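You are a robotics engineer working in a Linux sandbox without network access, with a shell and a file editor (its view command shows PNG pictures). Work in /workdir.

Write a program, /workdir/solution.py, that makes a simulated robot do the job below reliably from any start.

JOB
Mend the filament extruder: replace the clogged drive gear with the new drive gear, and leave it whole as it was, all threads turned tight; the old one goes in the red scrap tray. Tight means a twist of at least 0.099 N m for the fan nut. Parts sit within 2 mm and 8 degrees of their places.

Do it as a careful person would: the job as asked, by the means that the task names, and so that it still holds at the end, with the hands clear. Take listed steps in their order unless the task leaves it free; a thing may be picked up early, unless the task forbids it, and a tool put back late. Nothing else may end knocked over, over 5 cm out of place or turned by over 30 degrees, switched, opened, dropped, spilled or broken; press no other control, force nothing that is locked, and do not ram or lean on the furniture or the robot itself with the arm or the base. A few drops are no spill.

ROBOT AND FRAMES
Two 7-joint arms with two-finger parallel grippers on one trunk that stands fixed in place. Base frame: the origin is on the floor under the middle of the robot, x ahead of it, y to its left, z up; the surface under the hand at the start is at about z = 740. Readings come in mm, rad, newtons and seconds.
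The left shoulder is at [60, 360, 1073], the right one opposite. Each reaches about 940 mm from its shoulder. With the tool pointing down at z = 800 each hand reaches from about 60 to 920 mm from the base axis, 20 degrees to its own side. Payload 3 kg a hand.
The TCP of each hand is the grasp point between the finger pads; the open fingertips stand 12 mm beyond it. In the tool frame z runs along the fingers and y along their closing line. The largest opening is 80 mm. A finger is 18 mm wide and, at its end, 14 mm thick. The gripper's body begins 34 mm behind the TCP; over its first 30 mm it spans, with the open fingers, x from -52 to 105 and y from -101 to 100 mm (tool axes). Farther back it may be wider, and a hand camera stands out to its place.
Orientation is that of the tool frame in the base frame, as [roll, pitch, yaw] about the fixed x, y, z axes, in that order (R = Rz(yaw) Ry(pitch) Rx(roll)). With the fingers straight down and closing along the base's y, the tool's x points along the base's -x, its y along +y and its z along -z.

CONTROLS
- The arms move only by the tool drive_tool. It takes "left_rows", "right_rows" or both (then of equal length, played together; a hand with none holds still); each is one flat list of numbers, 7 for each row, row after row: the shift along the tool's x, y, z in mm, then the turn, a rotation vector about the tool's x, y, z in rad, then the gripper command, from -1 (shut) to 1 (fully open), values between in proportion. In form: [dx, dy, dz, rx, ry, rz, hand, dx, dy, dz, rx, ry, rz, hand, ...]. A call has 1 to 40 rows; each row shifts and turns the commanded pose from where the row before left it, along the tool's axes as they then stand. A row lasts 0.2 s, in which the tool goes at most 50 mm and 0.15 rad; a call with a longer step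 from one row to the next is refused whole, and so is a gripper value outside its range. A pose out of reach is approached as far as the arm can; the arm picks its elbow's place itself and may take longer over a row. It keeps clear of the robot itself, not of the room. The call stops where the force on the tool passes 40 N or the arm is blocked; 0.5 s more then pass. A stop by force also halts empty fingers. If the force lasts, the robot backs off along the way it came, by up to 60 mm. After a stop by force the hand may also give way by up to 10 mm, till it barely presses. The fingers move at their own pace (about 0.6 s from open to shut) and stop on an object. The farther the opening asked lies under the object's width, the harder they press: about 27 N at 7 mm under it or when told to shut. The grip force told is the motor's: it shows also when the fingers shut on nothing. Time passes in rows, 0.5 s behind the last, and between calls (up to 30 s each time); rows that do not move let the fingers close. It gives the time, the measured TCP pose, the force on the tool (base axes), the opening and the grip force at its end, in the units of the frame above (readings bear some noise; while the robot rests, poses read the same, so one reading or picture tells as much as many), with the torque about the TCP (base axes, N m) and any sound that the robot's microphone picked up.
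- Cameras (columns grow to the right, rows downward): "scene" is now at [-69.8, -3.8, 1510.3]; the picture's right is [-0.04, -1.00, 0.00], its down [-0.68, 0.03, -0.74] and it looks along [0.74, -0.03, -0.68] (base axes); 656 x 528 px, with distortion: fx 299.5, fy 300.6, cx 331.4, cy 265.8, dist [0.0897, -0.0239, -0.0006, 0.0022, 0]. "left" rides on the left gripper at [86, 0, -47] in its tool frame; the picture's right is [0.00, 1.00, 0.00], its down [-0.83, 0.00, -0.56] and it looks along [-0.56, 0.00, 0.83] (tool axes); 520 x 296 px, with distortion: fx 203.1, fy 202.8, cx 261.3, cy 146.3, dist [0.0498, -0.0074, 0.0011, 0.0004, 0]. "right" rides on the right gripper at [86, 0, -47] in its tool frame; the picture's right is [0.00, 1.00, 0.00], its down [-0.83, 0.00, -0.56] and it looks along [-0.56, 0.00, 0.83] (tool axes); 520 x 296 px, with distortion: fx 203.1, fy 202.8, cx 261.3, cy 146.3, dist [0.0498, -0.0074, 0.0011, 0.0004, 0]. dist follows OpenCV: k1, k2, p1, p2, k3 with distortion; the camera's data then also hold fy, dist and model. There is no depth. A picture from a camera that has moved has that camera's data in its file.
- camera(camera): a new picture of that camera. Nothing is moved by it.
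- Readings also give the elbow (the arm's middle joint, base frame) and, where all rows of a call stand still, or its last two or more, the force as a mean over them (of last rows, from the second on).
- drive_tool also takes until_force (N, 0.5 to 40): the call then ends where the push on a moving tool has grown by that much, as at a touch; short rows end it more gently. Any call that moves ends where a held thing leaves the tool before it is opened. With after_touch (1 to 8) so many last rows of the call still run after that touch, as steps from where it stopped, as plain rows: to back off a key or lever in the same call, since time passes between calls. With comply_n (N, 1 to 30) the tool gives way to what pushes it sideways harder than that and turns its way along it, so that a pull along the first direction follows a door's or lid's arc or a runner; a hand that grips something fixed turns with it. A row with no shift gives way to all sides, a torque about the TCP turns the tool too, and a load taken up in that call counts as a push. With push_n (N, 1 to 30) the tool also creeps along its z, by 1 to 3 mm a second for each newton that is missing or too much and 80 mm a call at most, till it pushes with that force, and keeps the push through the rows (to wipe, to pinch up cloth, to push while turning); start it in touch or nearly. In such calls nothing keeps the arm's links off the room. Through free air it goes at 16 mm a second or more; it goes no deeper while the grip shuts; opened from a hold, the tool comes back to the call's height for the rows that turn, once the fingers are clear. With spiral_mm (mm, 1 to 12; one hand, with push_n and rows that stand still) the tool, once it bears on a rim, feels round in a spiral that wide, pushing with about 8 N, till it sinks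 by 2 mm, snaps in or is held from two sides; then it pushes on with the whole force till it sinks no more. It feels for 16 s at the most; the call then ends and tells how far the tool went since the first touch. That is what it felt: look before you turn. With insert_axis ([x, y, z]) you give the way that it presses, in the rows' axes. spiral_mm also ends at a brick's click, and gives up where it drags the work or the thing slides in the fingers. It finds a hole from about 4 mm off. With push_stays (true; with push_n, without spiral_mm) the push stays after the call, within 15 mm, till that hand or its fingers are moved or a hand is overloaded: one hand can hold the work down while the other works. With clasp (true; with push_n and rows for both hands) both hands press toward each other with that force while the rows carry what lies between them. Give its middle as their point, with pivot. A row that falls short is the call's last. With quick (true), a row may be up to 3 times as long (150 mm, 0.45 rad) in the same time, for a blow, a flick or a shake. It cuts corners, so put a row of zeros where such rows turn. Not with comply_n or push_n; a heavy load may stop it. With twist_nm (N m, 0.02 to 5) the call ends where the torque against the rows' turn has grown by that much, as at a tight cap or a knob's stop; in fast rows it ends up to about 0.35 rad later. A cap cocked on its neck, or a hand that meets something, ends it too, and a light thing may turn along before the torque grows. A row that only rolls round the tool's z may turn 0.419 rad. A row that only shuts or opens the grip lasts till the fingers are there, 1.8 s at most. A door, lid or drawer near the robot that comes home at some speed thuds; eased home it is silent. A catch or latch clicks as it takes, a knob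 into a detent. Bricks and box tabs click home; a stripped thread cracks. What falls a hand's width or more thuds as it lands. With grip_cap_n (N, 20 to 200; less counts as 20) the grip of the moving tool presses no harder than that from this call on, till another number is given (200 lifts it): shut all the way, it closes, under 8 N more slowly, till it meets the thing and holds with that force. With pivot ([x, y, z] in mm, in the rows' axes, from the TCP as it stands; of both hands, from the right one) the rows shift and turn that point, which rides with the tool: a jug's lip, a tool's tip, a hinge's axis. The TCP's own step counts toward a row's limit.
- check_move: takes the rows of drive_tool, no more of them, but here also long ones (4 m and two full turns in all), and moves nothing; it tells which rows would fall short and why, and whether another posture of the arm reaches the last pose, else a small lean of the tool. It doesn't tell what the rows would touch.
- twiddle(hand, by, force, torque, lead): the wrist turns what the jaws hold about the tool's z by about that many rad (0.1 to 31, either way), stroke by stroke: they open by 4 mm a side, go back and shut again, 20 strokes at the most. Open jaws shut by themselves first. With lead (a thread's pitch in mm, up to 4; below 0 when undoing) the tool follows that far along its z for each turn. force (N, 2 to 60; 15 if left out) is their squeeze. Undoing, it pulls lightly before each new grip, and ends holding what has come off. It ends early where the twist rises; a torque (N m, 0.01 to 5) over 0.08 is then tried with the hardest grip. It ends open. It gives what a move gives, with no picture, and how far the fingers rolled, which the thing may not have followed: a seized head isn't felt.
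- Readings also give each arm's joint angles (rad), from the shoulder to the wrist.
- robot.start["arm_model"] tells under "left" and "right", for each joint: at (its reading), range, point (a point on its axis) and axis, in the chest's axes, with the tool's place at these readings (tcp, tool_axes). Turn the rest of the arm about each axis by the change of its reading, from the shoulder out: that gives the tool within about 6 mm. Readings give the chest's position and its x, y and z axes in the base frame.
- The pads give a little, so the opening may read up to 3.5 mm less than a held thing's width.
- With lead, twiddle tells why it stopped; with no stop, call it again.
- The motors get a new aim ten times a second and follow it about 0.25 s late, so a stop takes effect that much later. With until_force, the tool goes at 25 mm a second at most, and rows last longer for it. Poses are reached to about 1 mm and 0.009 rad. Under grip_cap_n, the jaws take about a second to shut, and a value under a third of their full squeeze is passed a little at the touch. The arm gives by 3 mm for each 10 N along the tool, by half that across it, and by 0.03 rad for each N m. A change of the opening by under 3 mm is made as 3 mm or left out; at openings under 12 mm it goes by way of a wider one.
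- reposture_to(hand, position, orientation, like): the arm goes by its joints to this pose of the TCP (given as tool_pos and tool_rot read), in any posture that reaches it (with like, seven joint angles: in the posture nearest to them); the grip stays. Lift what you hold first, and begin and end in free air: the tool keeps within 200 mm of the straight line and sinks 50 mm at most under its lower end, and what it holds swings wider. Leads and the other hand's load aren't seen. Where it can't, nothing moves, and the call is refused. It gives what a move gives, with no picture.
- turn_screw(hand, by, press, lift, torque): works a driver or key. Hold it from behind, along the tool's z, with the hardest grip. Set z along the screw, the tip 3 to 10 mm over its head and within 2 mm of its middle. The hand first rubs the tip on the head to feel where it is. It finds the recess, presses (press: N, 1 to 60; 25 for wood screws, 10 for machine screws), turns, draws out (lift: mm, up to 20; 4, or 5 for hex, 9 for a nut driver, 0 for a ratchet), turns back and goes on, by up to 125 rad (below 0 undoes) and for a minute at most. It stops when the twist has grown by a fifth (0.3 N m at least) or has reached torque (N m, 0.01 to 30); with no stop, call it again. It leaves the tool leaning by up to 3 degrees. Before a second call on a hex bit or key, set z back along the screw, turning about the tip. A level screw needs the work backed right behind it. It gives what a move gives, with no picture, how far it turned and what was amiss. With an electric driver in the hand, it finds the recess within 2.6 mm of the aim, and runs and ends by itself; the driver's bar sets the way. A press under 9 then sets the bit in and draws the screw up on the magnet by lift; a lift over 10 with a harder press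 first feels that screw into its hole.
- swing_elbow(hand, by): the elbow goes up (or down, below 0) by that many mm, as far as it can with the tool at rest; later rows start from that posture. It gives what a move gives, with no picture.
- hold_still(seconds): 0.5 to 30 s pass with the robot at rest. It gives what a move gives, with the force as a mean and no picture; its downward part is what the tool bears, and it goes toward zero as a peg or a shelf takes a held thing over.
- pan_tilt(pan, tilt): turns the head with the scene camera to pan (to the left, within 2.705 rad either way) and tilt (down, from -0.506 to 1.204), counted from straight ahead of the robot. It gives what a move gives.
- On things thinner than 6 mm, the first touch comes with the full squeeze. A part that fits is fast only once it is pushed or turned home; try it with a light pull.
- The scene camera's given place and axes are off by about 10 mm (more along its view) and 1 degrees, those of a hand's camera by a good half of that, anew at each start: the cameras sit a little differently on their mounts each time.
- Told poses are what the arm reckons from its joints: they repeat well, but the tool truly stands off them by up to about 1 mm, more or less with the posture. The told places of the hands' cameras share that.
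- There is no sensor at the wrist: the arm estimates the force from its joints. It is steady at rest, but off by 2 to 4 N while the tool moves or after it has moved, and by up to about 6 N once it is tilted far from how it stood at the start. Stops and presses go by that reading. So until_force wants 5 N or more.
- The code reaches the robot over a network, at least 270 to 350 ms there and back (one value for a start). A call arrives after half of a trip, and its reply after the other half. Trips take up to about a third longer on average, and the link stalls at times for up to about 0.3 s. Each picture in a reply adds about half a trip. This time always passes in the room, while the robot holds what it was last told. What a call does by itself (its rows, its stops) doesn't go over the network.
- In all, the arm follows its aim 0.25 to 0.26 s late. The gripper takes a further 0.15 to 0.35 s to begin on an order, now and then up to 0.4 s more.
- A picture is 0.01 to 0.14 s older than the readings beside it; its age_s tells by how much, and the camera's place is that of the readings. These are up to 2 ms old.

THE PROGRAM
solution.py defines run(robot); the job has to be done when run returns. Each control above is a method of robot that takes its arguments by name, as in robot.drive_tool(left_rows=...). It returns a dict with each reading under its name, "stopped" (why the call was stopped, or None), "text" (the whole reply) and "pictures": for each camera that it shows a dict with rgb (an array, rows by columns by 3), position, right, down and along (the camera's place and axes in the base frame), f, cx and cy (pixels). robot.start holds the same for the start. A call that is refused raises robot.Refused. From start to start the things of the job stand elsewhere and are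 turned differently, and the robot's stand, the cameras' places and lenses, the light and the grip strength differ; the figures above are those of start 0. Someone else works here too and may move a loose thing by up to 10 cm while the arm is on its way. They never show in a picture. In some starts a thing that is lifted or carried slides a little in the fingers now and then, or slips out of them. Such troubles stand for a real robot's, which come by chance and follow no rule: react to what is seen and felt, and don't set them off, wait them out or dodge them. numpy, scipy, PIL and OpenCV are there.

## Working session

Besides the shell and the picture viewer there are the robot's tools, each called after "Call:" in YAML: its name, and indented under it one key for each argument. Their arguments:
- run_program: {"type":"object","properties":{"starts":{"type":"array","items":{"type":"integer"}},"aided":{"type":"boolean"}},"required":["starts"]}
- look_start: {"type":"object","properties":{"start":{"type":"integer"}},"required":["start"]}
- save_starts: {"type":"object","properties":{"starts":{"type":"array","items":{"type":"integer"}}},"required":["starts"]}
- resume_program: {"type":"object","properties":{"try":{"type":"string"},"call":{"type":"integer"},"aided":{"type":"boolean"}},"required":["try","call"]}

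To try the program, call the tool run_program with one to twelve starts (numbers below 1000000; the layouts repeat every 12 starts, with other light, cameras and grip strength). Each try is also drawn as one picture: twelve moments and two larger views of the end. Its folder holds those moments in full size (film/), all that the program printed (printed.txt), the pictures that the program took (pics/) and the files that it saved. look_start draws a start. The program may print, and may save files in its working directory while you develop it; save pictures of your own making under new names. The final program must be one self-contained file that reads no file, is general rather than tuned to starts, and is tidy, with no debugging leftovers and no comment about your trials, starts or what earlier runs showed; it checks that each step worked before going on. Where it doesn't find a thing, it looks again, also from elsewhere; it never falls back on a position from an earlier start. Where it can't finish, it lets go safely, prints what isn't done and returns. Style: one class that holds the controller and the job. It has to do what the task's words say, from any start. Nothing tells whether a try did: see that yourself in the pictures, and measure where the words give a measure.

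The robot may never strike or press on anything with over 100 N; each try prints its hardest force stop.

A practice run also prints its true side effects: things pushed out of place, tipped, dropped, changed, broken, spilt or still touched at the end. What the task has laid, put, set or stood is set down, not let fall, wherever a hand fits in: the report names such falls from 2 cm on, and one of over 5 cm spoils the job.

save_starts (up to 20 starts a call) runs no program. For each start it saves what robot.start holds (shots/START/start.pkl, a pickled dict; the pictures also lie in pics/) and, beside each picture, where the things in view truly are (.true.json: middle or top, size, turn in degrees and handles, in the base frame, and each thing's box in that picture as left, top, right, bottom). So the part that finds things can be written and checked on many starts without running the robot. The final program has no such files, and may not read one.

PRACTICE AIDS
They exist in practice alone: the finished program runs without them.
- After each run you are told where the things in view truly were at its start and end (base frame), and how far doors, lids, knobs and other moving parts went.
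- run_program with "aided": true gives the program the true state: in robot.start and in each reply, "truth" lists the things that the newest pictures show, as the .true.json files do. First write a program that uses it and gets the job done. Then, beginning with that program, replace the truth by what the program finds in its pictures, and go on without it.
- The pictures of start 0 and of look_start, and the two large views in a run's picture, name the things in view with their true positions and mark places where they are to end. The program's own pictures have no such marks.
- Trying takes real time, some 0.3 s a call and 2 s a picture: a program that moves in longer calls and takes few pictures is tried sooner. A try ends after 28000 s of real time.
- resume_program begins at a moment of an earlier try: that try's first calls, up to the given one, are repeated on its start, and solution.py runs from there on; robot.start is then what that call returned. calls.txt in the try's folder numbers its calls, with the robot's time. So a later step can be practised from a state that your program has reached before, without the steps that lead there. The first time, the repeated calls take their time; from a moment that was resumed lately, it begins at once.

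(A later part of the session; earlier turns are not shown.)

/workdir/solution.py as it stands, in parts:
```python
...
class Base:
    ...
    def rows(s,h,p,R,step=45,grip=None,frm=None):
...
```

```bash
cd /workdir; cat > dev/base.py <<'E'
import numpy as np, cv2, pickle, os
from scipy.spatial.transform import Rotation as Rot

def Rz(a): return Rot.from_euler('z',a).as_matrix()
DOWN=np.diag([-1.,1.,-1.])
def down(yaw=0.,pitch=0.):
    return Rz(yaw)@Rot.from_euler('y',pitch).as_matrix()@DOWN
Z=lambda z:np.array([0,0,float(z)])
class Base:
    def __init__(s,robot,h='left'):
        s.robot=robot; s.last=robot.start; s.h=h
        s.grip={h:(-1 if s.last[h+'_grip_force']>8 else s.last[h+'_finger_gap']/40-1) for h in('left','right')}
        s.cmd={h:s.pose(h) for h in('left','right')}
        s.q=[]
    def note(s,r):
        if 'left_tool_pos' in r: s.last=r
        return r
    def pose(s,h=None):
        h=h or s.h
        return np.array(s.last[h+'_tool_pos'],float), Rot.from_euler('xyz',s.last[h+'_tool_rot']).as_matrix()
    def to(s,p=None,R=None,step=45,w=None,turn=0.14):
        h=s.h;p0,R0=s.cmd[h]
        p=p0 if p is None else np.array(p,float); R=R0 if R is None else R
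        if w is not None: s.grip[h]=w/40-1
        v=Rot.from_matrix(R0.T@R).as_rotvec()
        n=int(max(1,np.ceil(np.linalg.norm(p-p0)/step),np.ceil(np.linalg.norm(v)/turn)))
        Rc=R0
        for i in range(n):
            s.q.append(list(Rc.T@((p-p0)/n))+list(v/n)+[s.grip[h]])
            Rc=Rc@Rot.from_rotvec(v/n).as_matrix()
        s.cmd[h]=(p,R); return s
    def up(s,dz,step=20): return s.to(s.cmd[s.h][0]+Z(dz),step=step)
    def roll(s,yaw,dz=0.,rate=0.41):
        n=int(np.ceil(abs(yaw)/rate)); p,R=s.cmd[s.h]
        s.q+=[[0,0,-dz/n,0,0,-yaw/n,s.grip[s.h]]]*n
        s.cmd[s.h]=(p+Z(dz),Rz(yaw)@R); return s
    def hand(s,w):
        s.grip[s.h]=w/40-1; s.q.append([0]*6+[s.grip[s.h]]); return s
    def wait(s,n=1):
        s.q+=[[0]*6+[s.grip[s.h]]]*n; return s
    def go(s,tag='',**kw):
        rows,s.q=s.q,[];h=s.h
        for i in range(0,len(rows),40):
            r=s.note(s.robot.drive_tool(**{h+'_rows':[float(x) for row in rows[i:i+40] for x in row]},**kw))
            if r['stopped']: break
        s.say(tag)
        p,R=s.pose()
        if r['stopped'] or 'push_n' in kw or np.linalg.norm(p-s.cmd[h][0])>4 or Rot.from_matrix(R@s.cmd[h][1].T).magnitude()>0.05:
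            s.cmd[h]=(p,R); print('   resync')
        return r
    def shot(s,name,c=None,*names):
        c=c or s.h
        r=s.robot.camera(camera=c)
        d=dict(pic=r['pictures'][c],last={k:v for k,v in s.last.items() if k not in('pictures','arm_model')},truth=r.get('truth'),cam=c)
        pickle.dump(d,open(name+'.pkl','wb'))
        s.truth=r.get('truth') or []
        return r
    def say(s,tag):
        r=s.last;h=s.h;p,R=s.pose()
        print(tag,'t',r['time'],'p',r[h+'_tool_pos'],'e',np.round(p-s.cmd[h][0],1),np.round(1000*Rot.from_matrix(R@s.cmd[h][1].T).as_rotvec()),'F',r[h+'_contact_force'],'T',r[h+'_torque'],'gap',r[h+'_finger_gap'],'gf',r[h+'_grip_force'],'q7',r[h+'_joint angles'][6],flush=True)
        for l in r['text'].split('\n'):
            if not l.startswith(('time','left_','right_','chest','head','left joints','right joints')): print('   >>',l)
    def tr(s,*names):
        for t in s.truth:
            if any(n in t['name'] for n in names): print('   T',t['name'],t.get('centre'),t.get('yaw'),t.get('tilt'),t.get('foot_top_z'))
E
cat > dev/exp4.py <<'E'
def run(robot):
    b=Base(robot)
    T={t['name']:t for t in robot.start['truth']}
    C=np.array(T['heat sink']['centre'])-0.2; C[2]=0
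    A=C+[-15.5,15.5,0]; B=C+[15.5,-15.5,0]
    b.h='right'; b.to([450,-330,1050],down()).go(); b.h='left'
    def view(name,P,yaw,back,side,z,pitch=0.,w=None):
        b.to(P+Rz(yaw)@np.array([-back,side,0])+Z(z),down(yaw,pitch),w=w).wait().go(name); b.shot(name)
    view('v0',C,0,90,0,1000); view('v1',C,0,30,0,900); view('v3',C,1.0,30,55,900); view('v4',C,-1.0,30,-55,900,w=40); view('v6',C,-2,20,0,890,w=26)
    def park(name,P,z,w):
        b.up(900-b.cmd['left'][0][2],step=15).go('lifted'); b.shot(name+'_held')
        b.to(P+Z(900),down()).to(P+Z(z+6),step=40).wait().go('over'); b.shot(name+'_over')
        b.up(-9,step=3).go('touch',until_force=5)
        b.hand(w).go('rel'); b.shot(name+'_rel'); b.up(30).go(); b.shot(name+'_down'); b.tr(name[:3]); b.up(900-b.cmd['left'][0][2],step=45)
    for N,name,spot in((A,'nutA',[-70,130,0]),(B,'nutB',[-70,175,0])):
        b.to(N+Z(890),down(-2),w=26).roll(-1.7).wait().to(N+Z(861),step=15).wait().go('at')
        for i in range(10):
            b.hand(0).roll(4.9).up(2.5).wait().go('stroke%d'%i)
            if b.last['left_contact_force'][2]>-3.5 and i>2: break
            b.up(-2.0).hand(25).roll(-4.9)
        b.shot(name+'_off'); b.tr('nut')
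        park(name,C+spot,748+13+0.5,26)
    view('s0',C,0,30,0,890,w=52); view('s1',C,-0.8,20,0,880)
    for name,z,spot in(('guard',842,[30,100,0]),('fan',832,[30,165,0])):
        b.to(C+Z(880),down(),w=52).to(C+Z(z+13),step=15).wait().go('at'); b.shot(name+'_at')
        b.hand(0).go('grip'); b.shot(name+'_grip'); b.up(30,step=5)
        park(name,C+spot,748+13,52)
        view(name+'_gone',C,0,30,0,890)
    for N,name,spot in((A,'spaA',[-25,190,0]),(B,'spaB',[-25,235,0])):
        b.to(N+Z(880),down(),w=24).to(N+Z(835),step=15).wait().go('at'); b.shot(name+'_at')
        b.hand(0).go('grip'); b.shot(name+'_grip'); b.up(36,step=6)
        park(name,C+spot,748+13,24)
    view('h0',C,0,30,0,880,w=52); view('h1',C,-0.8,20,0,880); view('h2',C,-1.57,20,0,880)
    b.to(C+Z(880),down(),w=52).to(C+Z(832),step=15).go(); b.to(C+Z(824.5),step=3).go('at',until_force=6); b.shot('heat_at')
    b.hand(0).go('grip'); b.shot('heat_grip'); b.up(48,step=6)
    park('heat',C+[30,230,0],748+13.5,52)
    view('g0',C,0,30,0,880); view('g1',C,-0.8,10,0,870); view('g2',C,0.785,10,0,870); view('g3',C,-1.57,10,0,870); view('g4',C,-2.36,10,0,870)
    view('g5',C,0.785,0,0,870,w=22)
    b.to(C+Z(832),step=15).go(); b.shot('g6'); b.to(C+Z(808),step=3).go('gear',until_force=6); b.shot('g7')
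E
cat dev/base.py dev/exp4.py > solution.py
```

```text
(no output)
```

Call:
run_program:
  starts: [1,7]
  aided: true

```text
start 1: the program ran to its end; ended at 251 s after 138 calls; force stops 4, the hardest at 122 N; side effects: none; picture: runs/005_start1/film.png
truly, at the start (base frame, mm): new drive gear middle [735.0, 122.0, 758.0], turned 157.0 degrees; heat sink middle [765.0, 30.0, 816.0], turned -90.0 degrees; nylon spacer middle [780.0, 14.0, 827.0], turned -90.0 degrees; nylon spacer middle [749.0, 45.0, 827.0], turned -90.0 degrees; cooling fan middle [765.0, 30.0, 837.0], turned -90.0 degrees; fan guard middle [765.0, 30.0, 844.0], turned -90.0 degrees; fan nut middle [780.0, 14.0, 853.0], turned -90.0 degrees; fan nut middle [749.0, 45.0, 853.0], turned -90.0 degrees; red scrap tray top [769.0, -177.0, 752.0], turned -134.0 degrees; scrap tray middle [769.0, -177.0, 759.0], turned -134.0 degrees; extruder motor middle [740.0, 19.0, 801.0], turned -90.0 degrees; teal kit board middle [805.0, 30.0, 762.0], turned -90.0 degrees
truly, at the end (base frame, mm): new drive gear middle [690.0, 238.0, 758.0], turned 150.0 degrees; heat sink middle [708.0, 143.0, 816.0], turned -97.0 degrees; nylon spacer middle [722.0, 126.0, 827.0], turned -97.0 degrees; nylon spacer middle [695.0, 160.0, 827.0], turned -97.0 degrees; cooling fan middle [708.0, 143.0, 837.0], turned -97.0 degrees; fan guard middle [708.0, 143.0, 844.0], turned -97.0 degrees; fan nut middle [722.0, 126.0, 853.0], turned -97.0 degrees; fan nut middle [695.0, 160.0, 856.0], turned 168.0 degrees; clogged drive gear middle [708.0, 143.0, 798.0], turned -97.0 degrees; red scrap tray top [687.0, -63.0, 752.0], turned -140.0 degrees; teal kit board middle [748.0, 138.0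, 762.0], turned -97.0 degrees; scrap tray middle [687.0, -63.0, 759.0], turned -140.0 degrees; extruder motor middle [682.0, 135.0, 801.0], turned -97.0 degrees; band t-shirt middle [1076.0, 150.0, 775.0], its own corners (two of the hem, then the upper outer ends) [[995.0, 154.0, 742.0], [1071.0, 173.0, 741.0], [1092.0, 51.0, 741.0], [1015.0, 223.0, 743.0]], the middle of its top edge [1168.0, 97.0, 742.0], 17% lying open; extruder leaflet middle [1071.0, -201.0, 873.0], turned -90.0 degrees
-1.9  1.7  0.9] [-1.  0. -6.] F [-0.7, -1.7, -1.8] T [0.13, 0.0, 0.02] gap 0.0 gf 34.3 q7 0.503
   >> stops so far: 4, the hardest at 122 N
over t 216.8 p [794.9, 261.2, 768.9] e [0.1 1.4 1.4] [ 2. -3. -7.] F [-0.4, 0.4, -1.4] T [-0.08, 0.09, 0.03] gap 0.0 gf 34.3 q7 0.216
   >> stops so far: 4, the hardest at 122 N
touch t 218.9 p [794.4, 261.1, 759.8] e [-0.4  1.3  1.3] [ 2. -3. -6.] F [-0.9, 0.7, 0.7] T [-0.09, 0.01, 0.06] gap 0.0 gf 34.1 q7 0.218
   >> stops so far: 4, the hardest at 122 N
rel t 220.6 p [794.5, 261.3, 759.8] e [-0.3  1.5  1.3] [ 2. -3. -6.] F [-1.2, 0.5, 0.3] T [-0.07, 0.0, 0.03] gap 52.1 gf 0.1 q7 0.218
   >> stops so far: 4, the hardest at 122 N
 t 222.6 p [794.4, 261.5, 790.1] e [-0.4  1.7  1.6] [ 2. -3. -6.] F [-0.5, 0.2, 0.8] T [-0.26, -0.06, 0.06] gap 52.1 gf 0.0 q7 0.215
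   >> stops so far: 4, the hardest at 122 N
   T heat sink [708.0, 143.0, 816.0] -97.0 0 [811.0, 822.0]
g0 t 226.2 p [732.9, 31.5, 880.8] e [-1.9  1.7  0.8] [ 2. -2. -8.] F [0.2, 0.3, -0.5] T [-0.15, 0.14, 0.07] gap 52.1 gf 0.1 q7 0.546
   >> stops so far: 4, the hardest at 122 N
g1 t 229.0 p [756.8, 38.2, 870.7] e [-1.   1.2  0.7] [ 1. -1. -5.] F [-0.2, -0.1, 1.1] T [-0.22, 0.08, 0.02] gap 52.1 gf 0.1 q7 -0.236
   >> stops so far: 4, the hardest at 122 N
g2 t 233.0 p [755.9, 25.0, 870.5] e [-1.8  2.3  0.5] [ 7. -3. -8.] F [-0.4, 0.6, -0.5] T [-0.22, 0.15, 0.01] gap 52.1 gf 0.1 q7 1.257
   >> stops so far: 4, the hardest at 122 N
g3 t 238.0 p [763.8, 42.6, 871.6] e [-1.   2.8  1.6] [ 2. -6. -8.] F [-1.0, 0.1, -0.8] T [-0.27, -0.03, 0.07] gap 52.1 gf 0.2 q7 -0.977
   >> stops so far: 4, the hardest at 122 N
g4 t 240.8 p [770.8, 38.9, 871.1] e [-1.1  2.1  1.1] [ 2. -8. -5.] F [-1.2, 0.1, 0.5] T [-0.13, 0.05, 0.03] gap 52.1 gf 0.1 q7 -1.74
   >> stops so far: 4, the hardest at 122 N
g5 t 245.6 p [765.9, 34.2, 871.0] e [1.1 4.4 1. ] [   2.   -8. 1041.] F [-1.1, -0.7, -1.0] T [-0.05, 0.05, 0.05] gap 22.1 gf 0.0 q7 -3.644
   >> left hand out of reach, approached as far as the arm can: row 16 (row 16: joint 7 at its end (1 is at the shoulder); short by 0.0 mm and 0.087 rad)
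   >> stops so far: 4, the hardest at 122 N
   resync
 t 247.6 p [765.5, 29.9, 832.5] e [0.7 0.1 0.5] [1. 0. 2.] F [-1.1, -0.4, 0.1] T [-0.02, 0.04, 0.07] gap 22.1 gf 0.1 q7 -3.646
   >> stops so far: 4, the hardest at 122 N
gear t 250.6 p [765.0, 29.8, 808.4] e [0.2 0.  0.4] [-1.  1.  0.] F [-1.2, 0.1, 0.6] T [-0.1, -0.01, 0.01] gap 22.1 gf 0.0 q7 -3.646
   >> stops so far: 4, the hardest at 122 N

start 7: the program ran to its end; ended at 245 s after 138 calls; force stops 2, the hardest at 92 N; side effects: none; picture: runs/005_start7/film.png
truly, at the start (base frame, mm): new drive gear middle [674.0, -184.0, 758.0], turned -147.0 degrees; heat sink middle [715.0, 30.0, 816.0], turned -90.0 degrees; nylon spacer middle [699.0, 45.0, 827.0], turned -90.0 degrees; cooling fan middle [715.0, 30.0, 837.0], turned -90.0 degrees; fan guard middle [715.0, 30.0, 844.0], turned -90.0 degrees; fan nut middle [730.0, 14.0, 853.0], turned -90.0 degrees; fan nut middle [699.0, 45.0, 853.0], turned -90.0 degrees; red scrap tray top [785.0, -150.0, 752.0], turned -90.0 degrees; extruder motor middle [690.0, 19.0, 801.0], turned -90.0 degrees
truly, at the end (base frame, mm): new drive gear middle [708.0, -87.0, 758.0], turned -146.0 degrees; heat sink middle [743.0, 128.0, 816.0], turned -89.0 degrees; cooling fan middle [743.0, 128.0, 837.0], turned -89.0 degrees; red scrap tray top [818.0, -50.0, 752.0], turned -89.0 degrees; extruder motor middle [718.0, 116.0, 801.0], turned -89.0 degrees; teal kit board middle [783.0, 129.0, 762.0], turned -89.0 degrees; scrap tray middle [818.0, -50.0, 759.0], turned -89.0 degrees; band t-shirt middle [1027.0, 150.0, 775.0], its own corners (two of the hem, then the upper outer ends) [[945.0, 155.0, 742.0], [1021.0, 173.0,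 741.0], [1042.0, 52.0, 741.0], [966.0, 224.0, 743.0]], the middle of its top edge [1118.0, 98.0, 742.0], 17% lying open; extruder leaflet middle [1033.0, -241.0, 873.0], turned -92.0 degrees
210.3 p [744.0, 259.9, 767.7] e [-0.8  0.1  0.2] [-2. -2. -2.] F [0.9, 1.4, 0.7] T [-0.11, -0.04, 0.17] gap 0.0 gf 20.8 q7 0.148
   >> stops so far: 2, the hardest at 92 N
touch t 212.6 p [743.9, 260.1, 760.8] e [-0.9  0.3  2.3] [-2. -2. -2.] F [0.7, 2.4, 0.9] T [-0.29, -0.03, 0.19] gap 0.0 gf 20.6 q7 0.15
   >> stops so far: 2, the hardest at 92 N
   >> stopped in row 3 (left hand): the force on the tool changed by as much as was asked; the commanded pose now lies on the row's line, as far along as the tool got
   resync
rel t 214.2 p [743.9, 259.8, 760.9] e [ 0.  -0.3  0.1] [0. 0. 0.] F [0.6, 2.5, 0.2] T [-0.31, -0.04, 0.17] gap 52.1 gf 0.0 q7 0.15
   >> stops so far: 2, the hardest at 92 N
 t 215.9 p [743.5, 259.8, 790.8] e [-0.4 -0.3  0. ] [0. 0. 0.] F [-1.1, 2.0, 1.3] T [-0.1, -0.19, 0.2] gap 52.1 gf 0.2 q7 0.15
   >> stops so far: 2, the hardest at 92 N
   T heat sink [743.0, 128.0, 816.0] -89.0 0 [811.0, 822.0]
g0 t 219.4 p [685.4, 29.1, 879.2] e [ 0.6 -0.7 -0.8] [2. 0. 2.] F [1.8, 1.3, 0.9] T [-0.07, 0.05, 0.13] gap 52.1 gf 0.0 q7 0.52
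   >> stops so far: 2, the hardest at 92 N
g1 t 222.1 p [708.7, 36.4, 868.1] e [ 0.9 -0.6 -1.9] [ 6. -2.  0.] F [0.6, 2.7, 0.3] T [-0.18, -0.18, -0.02] gap 52.1 gf 0.0 q7 -0.239
   >> stops so far: 2, the hardest at 92 N
g2 t 226.0 p [709.2, 21.7, 868.3] e [ 1.5 -1.  -1.7] [ 3. -0.  4.] F [1.6, 1.6, 1.2] T [-0.19, 0.09, 0.06] gap 52.1 gf 0.0 q7 1.232
   >> stops so far: 2, the hardest at 92 N
g3 t 230.9 p [716.1, 39.6, 868.8] e [ 1.3 -0.2 -1.2] [ 7. -4.  6.] F [1.0, 2.6, 0.2] T [-0.24, -0.04, 0.17] gap 52.1 gf 0.1 q7 -0.955
   >> stops so far: 2, the hardest at 92 N
g4 t 233.6 p [723.1, 36.3, 868.7] e [ 1.2 -0.5 -1.3] [3. 2. 3.] F [-0.1, 1.6, -2.1] T [-0.14, -0.24, 0.07] gap 52.1 gf 0.2 q7 -1.696
   >> stops so far: 2, the hardest at 92 N
g5 t 239.2 p [717.8, 31.4, 868.6] e [ 3.   1.6 -1.4] [  2.   1. 882.] F [-0.5, 1.9, 2.0] T [-0.05, -0.27, 0.15] gap 22.1 gf 0.0 q7 -3.643
   >> left hand out of reach, approached as far as the arm can: row 17 (row 17: joint 7 at its end (1 is at the shoulder); short by 0.0 mm and 0.052 rad)
   >> stops so far: 2, the hardest at 92 N
   resync
 t 241.1 p [714.9, 29.5, 832.0] e [ 0.1 -0.3  0. ] [ 0. -1.  2.] F [0.5, 1.8, 1.4] T [0.08, -0.04, 0.08] gap 22.1 gf 0.1 q7 -3.636
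   >> stops so far: 2, the hardest at 92 N
gear t 244.8 p [714.8, 30.5, 808.5] e [0.  0.7 0.5] [0. 0. 0.] F [0.1, 2.7, 1.8] T [-0.19, -0.07, 0.1] gap 22.1 gf 0.2 q7 -3.637
   >> stops so far: 2, the hardest at 92 N
```

```bash
cd /workdir; cat runs/005_start7/printed.txt | cut -c1-190 | sed -n '7,200p'
```

```text
at t 19.9 p [699.1, 45.3, 861.3] e [-0.2  0.   0.3] [3. 2. 3.] F [1.0, 2.3, 1.2] T [-0.31, -0.02, 0.07] gap 25.9 gf 0.1 q7 -2.88
stroke0 t 24.2 p [699.6, 45.3, 861.7] e [ 0.3  0.  -1.8] [ 1. -2.  3.] F [1.1, 0.6, -4.8] T [0.02, -0.25, 0.13] gap 14.9 gf 25.5 q7 1.62
stroke1 t 31.8 p [699.5, 45.6, 862.8] e [ 0.2  0.3 -1.2] [-1. -1.  5.] F [1.8, 0.4, -2.3] T [0.02, -0.13, 0.21] gap 15.1 gf 26.4 q7 1.618
stroke2 t 39.4 p [699.5, 45.7, 862.8] e [ 0.2  0.4 -1.7] [-1. -1.  5.] F [2.7, -0.3, -4.3] T [-0.06, 0.0, 0.15] gap 15.1 gf 26.0 q7 1.634
stroke3 t 47.2 p [699.2, 45.1, 863.1] e [-0.1 -0.2 -1.9] [-1. -1.  1.] F [1.9, 2.2, -3.9] T [-0.23, -0.19, 0.01] gap 14.9 gf 25.7 q7 1.632
stroke4 t 55.1 p [699.4, 45.1, 864.3] e [ 0.1 -0.2 -1.2] [0. 0. 5.] F [1.4, -0.4, -2.8] T [0.02, -0.05, 0.06] gap 14.9 gf 26.1 q7 1.632
   T fan nut [730.0, 14.0, 853.0] -90.0 0 [847.0, 860.0]
   T fan nut [699.0, 45.0, 856.0] -130.0 0 [850.0, 863.0]
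lifted t 57.2 p [699.2, 45.0, 902.0] e [-0.1 -0.3  2. ] [-1. -1.  3.] F [1.0, 1.0, 1.1] T [-0.03, 0.07, 0.03] gap 0.0 gf 20.2 q7 1.632
   >> stopped in row 3 (left hand): the held thing left the tool; the commanded pose is now the measured one
   resync
over t 61.3 p [644.8, 160.4, 767.1] e [ 0.   0.6 -0.4] [-4. -4.  2.] F [0.9, 1.9, 2.1] T [-0.09, 0.07, -0.02] gap 0.0 gf 20.2 q7 0.396
touch t 63.5 p [645.0, 160.5, 761.0] e [0.2 0.7 2.5] [-4. -4.  2.] F [-0.2, 1.1, -0.2] T [-0.03, -0.09, 0.02] gap 0.0 gf 20.1 q7 0.398
   >> stopped in row 3 (left hand): the force on the tool changed by as much as was asked; the commanded pose now lies on the row's line, as far along as the tool got
   resync
rel t 65.3 p [645.0, 160.5, 761.0] e [0. 0. 0.] [0. 0. 0.] F [-0.4, 0.9, 0.0] T [0.02, -0.09, 0.04] gap 25.9 gf 0.0 q7 0.398
 t 67.0 p [645.3, 159.9, 790.6] e [ 0.3 -0.6 -0.4] [0. 0. 0.] F [1.1, 1.9, 0.1] T [0.01, -0.01, 0.11] gap 25.9 gf 0.0 q7 0.393
   T fan nut [721.0, 14.0, 853.0] -88.0 0 [847.0, 860.0]
   T fan nut [689.0, 44.0, 856.0] -121.0 0 [849.0, 863.0]
at t 73.7 p [730.5, 13.3, 859.5] e [ 0.2 -1.  -1.5] [ 6.  2. -2.] F [1.0, 0.7, 2.4] T [-0.1, -0.34, 0.09] gap 25.9 gf 0.0 q7 -2.95
stroke0 t 78.0 p [729.8, 10.1, 861.2] e [-0.5 -4.2 -2.3] [-3.  7.  3.] F [1.5, -4.2, 0.3] T [-0.26, -0.08, 0.03] gap 14.9 gf 26.3 q7 1.625
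   resync
stroke1 t 85.4 p [730.1, 14.4, 861.1] e [ 0.3  4.3 -0.6] [ 5.  0. -7.] F [0.1, 2.3, -1.0] T [-0.06, -0.15, 0.09] gap 15.1 gf 26.4 q7 1.616
   resync
stroke2 t 93.2 p [729.8, 13.0, 861.2] e [-0.3 -1.4 -0.4] [2. 0. 0.] F [0.0, 2.9, -2.9] T [-0.18, -0.03, 0.17] gap 15.4 gf 26.3 q7 1.618
stroke3 t 101.2 p [729.8, 13.5, 862.0] e [-0.3 -0.9 -0.1] [ 1. -2.  3.] F [0.8, 3.6, -1.8] T [-0.39, -0.25, 0.03] gap 15.4 gf 25.9 q7 1.62
   T fan nut [730.0, 15.0, 856.0] -56.0 1 [849.0, 862.0]
   T fan nut [697.0, 44.0, 857.0] -120.0 1 [850.0, 863.0]
lifted t 103.1 p [730.8, 13.1, 902.1] e [ 0.7 -1.3  2.1] [ 1. -4.  2.] F [2.3, 2.8, -0.3] T [-0.24, 0.1, 0.14] gap 0.0 gf 18.5 q7 1.621
   >> stopped in row 3 (left hand): the held thing left the tool; the commanded pose is now the measured one
   resync
over t 107.2 p [644.4, 205.0, 767.8] e [-0.4  0.2  0.3] [-4.  2.  0.] F [-0.9, 1.7, 1.5] T [-0.14, -0.24, 0.06] gap 0.0 gf 18.3 q7 0.269
touch t 109.3 p [644.5, 205.2, 760.7] e [-0.3  0.4  2.2] [-4.  2.  2.] F [0.2, 1.4, 2.1] T [-0.07, -0.14, 0.04] gap 0.0 gf 18.2 q7 0.269
   >> stopped in row 3 (left hand): the force on the tool changed by as much as was asked; the commanded pose now lies on the row's line, as far along as the tool got
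   resync
rel t 110.8 p [644.6, 205.3, 760.8] e [0.1 0.1 0.1] [0. 0. 0.] F [0.6, 1.7, 2.2] T [-0.06, -0.09, 0.01] gap 25.9 gf 0.0 q7 0.269
 t 112.5 p [644.6, 205.1, 790.2] e [ 0.1 -0.1 -0.5] [0. 0. 0.] F [-0.3, 2.7, -0.9] T [-0.33, -0.25, -0.08] gap 25.9 gf 0.0 q7 0.269
   T fan nut [729.0, 14.0, 855.0] -55.0 0 [849.0, 862.0]
   T fan nut [696.0, 44.0, 856.0] -120.0 0 [849.0, 863.0]
s0 t 115.7 p [684.7, 28.9, 888.8] e [-0.1 -0.9 -1.2] [ 4. -4.  1.] F [-0.2, 2.2, 0.4] T [-0.25, -0.34, 0.13] gap 52.1 gf 0.0 q7 0.52
s1 t 118.4 p [700.7, 43.3, 879.4] e [-0.2 -0.8 -0.6] [ 4. -4. -4.] F [1.3, 1.5, 1.5] T [-0.19, 0.0, -0.04] gap 52.1 gf 0.0 q7 -0.248
at t 121.5 p [714.5, 28.5, 854.4] e [-0.3 -1.3 -0.6] [ 4. -0. -6.] F [0.7, 2.1, 2.1] T [-0.26, -0.11, 0.09] gap 52.1 gf 0.1 q7 0.49
grip t 123.9 p [714.4, 28.8, 854.5] e [-0.4 -1.  -0.5] [ 6. -2.  3.] F [-0.7, 2.9, 1.8] T [-0.35, -0.26, 0.15] gap 39.4 gf 25.9 q7 0.499
lifted t 126.8 p [713.9, 28.6, 897.7] e [-0.9 -1.2 -2.3] [ 7.  5. -1.] F [0.8, 2.0, -14.8] T [-0.31, 0.03, 0.17] gap 38.9 gf 24.9 q7 0.496
over t 129.3 p [747.2, 127.5, 857.6] e [ 2.4 -2.3 90.6] [  6. -15.  -6.] F [-2.6, 3.1, -3.5] T [-0.11, 0.14, 0.0] gap 38.9 gf 24.4 q7 0.346
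   >> stops so far: 1, the hardest at 48 N
   >> stopped in row 7 (left hand): the force on the tool passed its limit at 48 N (the readings are from after the stop); the commanded pose is now the measured one
   resync
touch t 131.1 p [746.9, 127.7, 857.9] e [-0.3  0.2  9.3] [0. 5. 0.] F [1.2, 3.1, -10.1] T [-0.18, 0.21, 0.0] gap 38.9 gf 24.9 q7 0.344
   >> stops so far: 1, the hardest at 48 N
   >> stopped in row 2 (left hand): the force on the tool changed by as much as was asked; the commanded pose now lies on the row's line, as far along as the tool got
   resync
rel t 132.6 p [747.5, 127.1, 857.8] e [ 0.6 -0.6 -0.1] [-2. -6. -0.] F [1.4, 2.2, 1.8] T [-0.19, 0.01, -0.07] gap 52.1 gf 0.1 q7 0.346
   >> stops so far: 1, the hardest at 48 N
 t 134.3 p [747.1, 127.3, 887.8] e [ 0.2 -0.4 -0.1] [-2. -6. -0.] F [-0.7, 2.7, 0.0] T [-0.25, -0.2, -0.03] gap 52.1 gf 0.0 q7 0.344
   >> stops so far: 1, the hardest at 48 N
   T fan guard [746.0, 128.0, 845.0] -90.0 2 [842.0, 848.0]
guard_gone t 136.7 p [684.7, 29.4, 890.0] e [-0.1 -0.4  0. ] [-6. -7.  2.] F [-0.1, 0.7, 1.7] T [-0.18, -0.32, 0.04] gap 52.1 gf 0.0 q7 0.513
   >> stops so far: 1, the hardest at 48 N
at t 139.0 p [714.8, 29.7, 845.0] e [ 0.  -0.1  0. ] [-6. -7.  1.] F [1.2, 2.2, 3.9] T [-0.12, -0.15, 0.22] gap 52.1 gf 0.0 q7 0.492
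   >> stops so far: 1, the hardest at 48 N
grip t 141.1 p [714.8, 29.7, 845.2] e [ 0.  -0.1  0.2] [-6. -7.  1.] F [1.0, 2.2, 3.8] T [-0.1, -0.16, 0.21] gap 0.0 gf 18.7 q7 0.492
   >> stops so far: 1, the hardest at 48 N
lifted t 144.0 p [714.6, 29.6, 899.9] e [-0.2 -0.2 -0.1] [-6. -7.  1.] F [0.9, 2.2, -1.2] T [-0.07, -0.01, 0.14] gap 0.0 gf 18.7 q7 0.49
   >> stops so far: 1, the hardest at 48 N
over t 146.8 p [745.1, 194.4, 829.1] e [ 0.3 -0.4 62.1] [-14.  -4.  -4.] F [0.0, 2.1, 2.9] T [-0.16, -0.08, 0.12] gap 0.0 gf 0.1 q7 0.237
   >> stops so far: 2, the hardest at 92 N
   >> stopped in row 8 (left hand): the force on the tool passed its limit at 92 N (the readings are from after the stop); the commanded pose is now the measured one
   resync
touch t 148.6 p [745.4, 194.4, 828.7] e [0.3 0.  8.6] [7. 1. 2.] F [0.6, 1.5, 1.8] T [-0.16, -0.13, 0.11] gap 0.0 gf 0.1 q7 0.243
   >> stops so far: 2, the hardest at 92 N
   >> stopped in row 2 (left hand): the force on the tool changed by as much as was asked; the commanded pose now lies on the row's line, as far along as the tool got
   resync
rel t 150.2 p [745.2, 196.0, 828.9] e [-0.2  1.6  0.2] [-2.  0.  1.] F [-0.4, 3.5, 0.1] T [-0.22, -0.26, 0.07] gap 51.6 gf 0.0 q7 0.241
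   >> stops so far: 2, the hardest at 92 N
 t 151.9 p [744.8, 194.9, 859.0] e [-0.6  0.5  0.3] [0. 0. 0.] F [0.1, 2.8, 0.4] T [-0.35, -0.1, 0.11] gap 52.3 gf 0.1 q7 0.243
   >> stops so far: 2, the hardest at 92 N
   T cooling fan [743.0, 128.0, 837.0] -89.0 0 [832.0, 842.0]
   T fan guard [743.0, 128.0, 844.0] -90.0 0 [842.0, 847.0]
   T fan nut [759.0, 113.0, 855.0] -61.0 0 [849.0, 862.0]
   T fan nut [727.0, 143.0, 856.0] -122.0 0 [849.0, 863.0]
fan_gone t 154.5 p [685.1, 29.8, 889.3] e [ 0.3  0.  -0.7] [ 4. -4.  1.] F [1.3, 0.6, 1.1] T [-0.04, 0.02, 0.09] gap 52.3 gf 0.0 q7 0.518
   >> stops so far: 2, the hardest at 92 N
at t 156.8 p [699.9, 45.7, 834.6] e [ 0.6  0.4 -0.4] [ 4. -4.  1.] F [0.2, 1.7, 2.2] T [-0.2, -0.14, 0.03] gap 24.2 gf 0.0 q7 0.489
   >> stops so far: 2, the hardest at 92 N
grip t 158.7 p [699.9, 45.6, 834.8] e [ 0.6  0.3 -0.2] [ 2. -4.  1.] F [0.3, 1.7, 2.2] T [-0.24, -0.14, 0.03] gap 0.0 gf 19.3 q7 0.489
   >> stops so far: 2, the hardest at 92 N
lifted t 161.6 p [699.2, 45.3, 899.6] e [-0.1  0.  -0.4] [ 2. -4.  1.] F [0.4, 3.0, -0.3] T [-0.32, -0.21, 0.05] gap 0.0 gf 19.1 q7 0.487
   >> stops so far: 2, the hardest at 92 N
over t 164.7 p [689.9, 219.4, 767.7] e [ 0.1 -0.4  0.7] [-4. -2.  0.] F [0.6, 2.2, 3.0] T [-0.38, -0.08, 0.09] gap 0.0 gf 19.5 q7 0.23
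   >> stops so far: 2, the hardest at 92 N
touch t 166.5 p [689.9, 219.4, 767.5] e [ 0.1 -0.4  9.5] [-7. -4. -0.] F [-0.5, 0.8, 2.7] T [-0.28, -0.28, 0.01] gap 0.0 gf 19.2 q7 0.227
   >> stops so far: 2, the hardest at 92 N
   >> stopped in row 2 (left hand): the force on the tool changed by as much as was asked; the commanded pose now lies on the row's line, as far along as the tool got
   resync
rel t 167.9 p [690.1, 219.4, 768.0] e [0.2 0.  0.5] [ 7. -1.  1.] F [1.0, 1.7, 2.4] T [-0.36, -0.15, 0.03] gap 24.0 gf 0.0 q7 0.232
   >> stops so far: 2, the hardest at 92 N
 t 169.6 p [689.4, 219.4, 797.4] e [-0.5  0.  -0.1] [10. -2.  1.] F [1.2, 0.7, 0.2] T [-0.18, -0.18, 0.1] gap 24.0 gf 0.0 q7 0.236
   >> stops so far: 2, the hardest at 92 N
   T nylon spacer [727.0, 143.0, 827.0] -89.0 0 [822.0, 832.0]
at t 173.3 p [730.8, 14.8, 833.0] e [ 0.5  0.5 -2. ] [4. 4. 6.] F [0.9, 1.6, 1.5] T [-0.2, -0.11, 0.16] gap 24.0 gf 0.1 q7 0.506
   >> stops so far: 2, the hardest at 92 N
grip t 175.0 p [730.8, 14.8, 833.3] e [ 0.5  0.5 -1.7] [4. 2. 6.] F [0.8, 1.6, 1.6] T [-0.19, -0.13, 0.15] gap 0.0 gf 20.5 q7 0.506
   >> stops so far: 2, the hardest at 92 N
lifted t 178.1 p [730.7, 14.2, 898.7] e [ 0.4 -0.1 -1.3] [4. 2. 6.] F [1.5, -0.7, -0.4] T [-0.01, 0.16, 0.11] gap 0.0 gf 20.3 q7 0.504
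   >> stops so far: 2, the hardest at 92 N
over t 181.6 p [688.7, 265.9, 767.4] e [-1.1  1.1  0.4] [7. 4. 2.] F [-0.9, 1.0, 1.1] T [0.22, -0.16, 0.03] gap 0.0 gf 20.9 q7 0.164
   >> stops so far: 2, the hardest at 92 N
touch t 183.7 p [689.6, 265.5, 760.6] e [-0.2  0.7  2.6] [6. 4. 4.] F [0.0, 1.2, 0.7] T [0.12, -0.14, 0.07] gap 0.0 gf 21.0 q7 0.164
   >> stops so far: 2, the hardest at 92 N
   >> stopped in row 3 (left hand): the force on the tool changed by as much as was asked; the commanded pose now lies on the row's line, as far along as the tool got
   resync
rel t 185.1 p [689.5, 265.5, 760.7] e [-0.1  0.   0.1] [ 2. -1. -2.] F [-0.3, 0.4, 0.2] T [0.18, -0.13, 0.04] gap 24.0 gf 0.0 q7 0.164
   >> stops so far: 2, the hardest at 92 N
 t 186.8 p [689.4, 265.5, 791.4] e [-0.2  0.   0.8] [ 2. -1. -0.] F [2.1, 1.1, 0.6] T [-0.09, 0.01, -0.06] gap 24.0 gf 0.0 q7 0.164
   >> stops so far: 2, the hardest at 92 N
   T nylon spacer [727.0, 143.0, 827.0] -89.0 0 [822.0, 832.0]
h0 t 190.1 p [683.8, 29.7, 880.0] e [-1.  -0.1  0. ] [7. 0. 2.] F [0.9, 1.6, 0.0] T [-0.29, -0.06, 0.16] gap 52.1 gf 0.0 q7 0.525
   >> stops so far: 2, the hardest at 92 N
h1 t 192.8 p [700.1, 44.1, 880.3] e [-0.8 -0.   0.3] [ 5. -2. -1.] F [1.3, 0.9, 2.6] T [-0.15, -0.08, -0.02] gap 52.1 gf 0.0 q7 -0.244
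   >> stops so far: 2, the hardest at 92 N
h2 t 195.5 p [714.0, 50.2, 879.2] e [-0.8  0.4 -0.8] [ 5. -5.  2.] F [1.1, 1.2, 0.7] T [-0.09, -0.1, 0.13] gap 52.1 gf 0.1 q7 -0.967
   >> stops so far: 2, the hardest at 92 N
 t 200.1 p [714.2, 29.9, 831.6] e [-0.6  0.1 -0.4] [-2. -2. -2.] F [-0.6, -0.3, 1.8] T [-0.12, -0.16, -0.04] gap 52.1 gf 0.0 q7 0.494
   >> stops so far: 2, the hardest at 92 N
at t 201.5 p [714.2, 29.9, 824.4] e [-0.6  0.1 -0.1] [-2. -2. -2.] F [1.4, 0.8, 0.6] T [-0.24, 0.0, 0.09] gap 52.1 gf 0.0 q7 0.494
   >> stops so far: 2, the hardest at 92 N
grip t 203.4 p [714.3, 29.9, 824.7] e [-0.5  0.1  0.2] [-2. -2. -2.] F [1.4, 0.8, 0.8] T [-0.22, 0.01, 0.06] gap 0.0 gf 21.0 q7 0.494
   >> stops so far: 2, the hardest at 92 N
lifted t 206.8 p [713.7, 29.6, 900.7] e [-1.1 -0.2  0.7] [-2. -2. -2.] F [1.1, 3.3, 0.0] T [-0.31, -0.04, 0.06] gap 0.0 gf 20.5 q7 0.49
   >> stops so far: 2, the hardest at 92 N
over t 210.3 p [744.0, 259.9, 767.7] e [-0.8  0.1  0.2] [-2. -2. -2.] F [0.9, 1.4, 0.7] T [-0.11, -0.04, 0.17] gap 0.0 gf 20.8 q7 0.148
   >> stops so far: 2, the hardest at 92 N
touch t 212.6 p [743.9, 260.1, 760.8] e [-0.9  0.3  2.3] [-2. -2. -2.] F [0.7, 2.4, 0.9] T [-0.29, -0.03, 0.19] gap 0.0 gf 20.6 q7 0.15
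   >> stops so far: 2, the hardest at 92 N
   >> stopped in row 3 (left hand): the force on the tool changed by as much as was asked; the commanded pose now lies on the row's line, as far along as the tool got
   resync
rel t 214.2 p [743.9, 259.8, 760.9] e [ 0.  -0.3  0.1] [0. 0. 0.] F [0.6, 2.5, 0.2] T [-0.31, -0.04, 0.17] gap 52.1 gf 0.0 q7 0.15
   >> stops so far: 2, the hardest at 92 N
 t 215.9 p [743.5, 259.8, 790.8] e [-0.4 -0.3  0. ] [0. 0. 0.] F [-1.1, 2.0, 1.3] T [-0.1, -0.19, 0.2] gap 52.1 gf 0.2 q7 0.15
   >> stops so far: 2, the hardest at 92 N
   T heat sink [743.0, 128.0, 816.0] -89.0 0 [811.0, 822.0]
g0 t 219.4 p [685.4, 29.1, 879.2] e [ 0.6 -0.7 -0.8] [2. 0. 2.] F [1.8, 1.3, 0.9] T [-0.07, 0.05, 0.13] gap 52.1 gf 0.0 q7 0.52
   >> stops so far: 2, the hardest at 92 N
g1 t 222.1 p [708.7, 36.4, 868.1] e [ 0.9 -0.6 -1.9] [ 6. -2.  0.] F [0.6, 2.7, 0.3] T [-0.18, -0.18, -0.02] gap 52.1 gf 0.0 q7 -0.239
   >> stops so far: 2, the hardest at 92 N
g2 t 226.0 p [709.2, 21.7, 868.3] e [ 1.5 -1.  -1.7] [ 3. -0.  4.] F [1.6, 1.6, 1.2] T [-0.19, 0.09, 0.06] gap 52.1 gf 0.0 q7 1.232
   >> stops so far: 2, the hardest at 92 N
g3 t 230.9 p [716.1, 39.6, 868.8] e [ 1.3 -0.2 -1.2] [ 7. -4.  6.] F [1.0, 2.6, 0.2] T [-0.24, -0.04, 0.17] gap 52.1 gf 0.1 q7 -0.955
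   >> stops so far: 2, the hardest at 92 N
g4 t 233.6 p [723.1, 36.3, 868.7] e [ 1.2 -0.5 -1.3] [3. 2. 3.] F [-0.1, 1.6, -2.1] T [-0.14, -0.24, 0.07] gap 52.1 gf 0.2 q7 -1.696
   >> stops so far: 2, the hardest at 92 N
g5 t 239.2 p [717.8, 31.4, 868.6] e [ 3.   1.6 -1.4] [  2.   1. 882.] F [-0.5, 1.9, 2.0] T [-0.05, -0.27, 0.15] gap 22.1 gf 0.0 q7 -3.643
   >> left hand out of reach, approached as far as the arm can: row 17 (row 17: joint 7 at its end (1 is at the shoulder); short by 0.0 mm and 0.052 rad)
   >> stops so far: 2, the hardest at 92 N
   resync
 t 241.1 p [714.9, 29.5, 832.0] e [ 0.1 -0.3  0. ] [ 0. -1.  2.] F [0.5, 1.8, 1.4] T [0.08, -0.04, 0.08] gap 22.1 gf 0.1 q7 -3.636
   >> stops so far: 2, the hardest at 92 N
gear t 244.8 p [714.8, 30.5, 808.5] e [0.  0.7 0.5] [0. 0. 0.] F [0.1, 2.7, 1.8] T [-0.19, -0.07, 0.1] gap 22.1 gf 0.2 q7 -3.637
   >> stops so far: 2, the hardest at 92 N
```

```bash
cd /workdir; python3 - <<'E'
s=open('dev/base.py').read()
s=s.replace("class Base:","LOG=open('log.txt','w')\ndef print(*a,**k):\n    LOG.write(' '.join(str(x) for x in a)+'\\n'); LOG.flush()\nclass Base:")
s=s.replace("('time','left_','right_','chest','head','left joints','right joints')","('time','left_','right_','chest','head','left joints','right joints','stops so')")
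open('dev/base.py','w').write(s)
s=open('dev/exp4.py').read()
a=s.index("        b.to(N+Z(890),down(-2)"); e=s.index("        b.shot(name+'_off')")
s=s[:a]+"""        b.to(N+Z(890),down(-2),w=26).roll(-2.0).wait().to(N+Z(861),step=15).wait().go('at')
        for i in range(10):
            b.hand(0).roll(5.4,0.6).go('stroke%d'%i)
            if i>=4:
                z0=b.pose()[0][2]; f0=b.last['left_contact_force'][2]
                b.up(3).wait().go('pull'); dz=b.pose()[0][2]-z0; df=b.last['left_contact_force'][2]-f0; print('dz',dz,'df',df)
                if dz>2.2 and i>=6: break
                b.up(-3)
            b.hand(25).roll(-5.4)
        b.up(10,step=2).go('lift',until_force=7)
        assert not b.last['stopped']
"""+s[e:]
s=s.replace("b.up(900-b.cmd['left'][0][2],step=15).go('lifted');","b.up(900-b.cmd['left'][0][2],step=15).go('lifted'); assert not b.last['stopped'];")
s=s.replace("b.up(-9,step=3).go('touch',until_force=5)","b.up(-7,step=3).wait().go('touch')")
s=s.replace("view('g2',C,0.785,10,0,870); view('g3',C,-1.57,10,0,870); view('g4',C,-2.36,10,0,870)","view('g3',C,-1.57,10,0,870); view('g4',C,-2.36,10,0,870); view('g2',C,0,0,0,870)")
s=s.replace("park(name,C+spot,748+13+0.5,26)","park(name,C+spot,748+13+1,26)")
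open('dev/exp4.py','w').write(s)
E
cat dev/base.py dev/exp4.py > solution.py
```

```text
(no output)
```

Call:
run_program:
  starts: [1,7]
  aided: true

```text
start 1: the program ran to its end; ended at 322 s after 155 calls; force stops 2, the hardest at 48 N; side effects: ext motor is still touched; picture: runs/006_start1/film.png
truly, at the start (base frame, mm): new drive gear middle [735.0, 122.0, 758.0], turned 157.0 degrees; heat sink middle [765.0, 30.0, 816.0], turned -90.0 degrees; nylon spacer middle [780.0, 14.0, 827.0], turned -90.0 degrees; nylon spacer middle [749.0, 45.0, 827.0], turned -90.0 degrees; cooling fan middle [765.0, 30.0, 837.0], turned -90.0 degrees; fan guard middle [765.0, 30.0, 844.0], turned -90.0 degrees; fan nut middle [780.0, 14.0, 853.0], turned -90.0 degrees; fan nut middle [749.0, 45.0, 853.0], turned -90.0 degrees; red scrap tray top [769.0, -177.0, 752.0], turned -134.0 degrees; scrap tray middle [769.0, -177.0, 759.0], turned -134.0 degrees; extruder motor middle [740.0, 19.0, 801.0], turned -90.0 degrees; teal kit board middle [805.0, 30.0, 762.0], turned -90.0 degrees
truly, at the end (base frame, mm): new drive gear middle [734.0, 121.0, 758.0], turned 157.0 degrees; heat sink middle [794.0, 260.0, 753.0], turned -90.0 degrees; nylon spacer middle [739.0, 265.0, 753.0], turned -91.0 degrees; nylon spacer middle [738.0, 220.0, 753.0], turned -92.0 degrees; cooling fan middle [794.0, 194.0, 753.0], turned -90.0 degrees; fan guard middle [803.0, 124.0, 750.0], turned -90.0 degrees; fan nut middle [694.0, 204.0, 754.0], turned 146.0 degrees; fan nut middle [693.0, 157.0, 754.0], turned 145.0 degrees; clogged drive gear middle [765.0, 29.0, 799.0], turned -90.0 degrees; red scrap tray top [768.0, -178.0, 752.0], turned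 -134.0 degrees; extruder motor middle [740.0, 18.0, 801.0], turned -90.0 degrees; teal kit board middle [804.0, 29.0, 762.0], turned -90.0 degrees; scrap tray middle [768.0, -178.0, 759.0], turned -134.0 degrees; band t-shirt middle [1076.0, 150.0, 775.0], its own corners (two of the hem, then the upper outer ends) [[995.0, 154.0, 742.0], [1071.0, 173.0, 741.0], [1092.0, 51.0, 741.0], [1015.0, 223.0, 743.0]], the middle of its top edge [1168.0, 97.0, 742.0], 17% lying open; extruder leaflet middle [1071.0, -201.0, 873.0], turned -90.0 degrees

start 7: the program ran to its end; ended at 313 s after 155 calls; force stops 2, the hardest at 59 N; side effects: ext motor is still touched; picture: runs/006_start7/film.png
truly, at the start (base frame, mm): new drive gear middle [674.0, -184.0, 758.0], turned -147.0 degrees; heat sink middle [715.0, 30.0, 816.0], turned -90.0 degrees; nylon spacer middle [699.0, 45.0, 827.0], turned -90.0 degrees; cooling fan middle [715.0, 30.0, 837.0], turned -90.0 degrees; fan guard middle [715.0, 30.0, 844.0], turned -90.0 degrees; fan nut middle [730.0, 14.0, 853.0], turned -90.0 degrees; fan nut middle [699.0, 45.0, 853.0], turned -90.0 degrees; red scrap tray top [785.0, -150.0, 752.0], turned -90.0 degrees; extruder motor middle [690.0, 19.0, 801.0], turned -90.0 degrees
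truly, at the end (base frame, mm): new drive gear middle [673.0, -185.0, 758.0], turned -147.0 degrees; heat sink middle [744.0, 260.0, 753.0], turned -90.0 degrees; nylon spacer middle [689.0, 266.0, 753.0], turned -83.0 degrees; nylon spacer middle [689.0, 220.0, 753.0], turned -90.0 degrees; cooling fan middle [743.0, 195.0, 753.0], turned -90.0 degrees; fan guard middle [745.0, 129.0, 750.0], turned -90.0 degrees; fan nut middle [645.0, 206.0, 754.0], turned 144.0 degrees; fan nut middle [643.0, 160.0, 754.0], turned 147.0 degrees; clogged drive gear middle [714.0, 29.0, 798.0], turned -90.0 degrees; red scrap tray top [784.0, -151.0, 752.0], turned -90.0 degrees; extruder motor middle [689.0, 18.0, 801.0], turned -90.0 degrees; teal kit board middle [753.0, 29.0, 762.0], turned -90.0 degrees; scrap tray middle [784.0, -151.0, 759.0], turned -90.0 degrees; band t-shirt middle [1026.0, 150.0, 775.0], its own corners (two of the hem, then the upper outer ends) [[945.0, 155.0, 742.0], [1021.0, 173.0, 741.0], [1042.0, 52.0, 741.0], [965.0, 223.0, 743.0]], the middle of its top edge [1118.0, 98.0, 742.0], 17% lying open; extruder leaflet middle [1026.0, -238.0, 873.0], turned -91.0 degrees
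```

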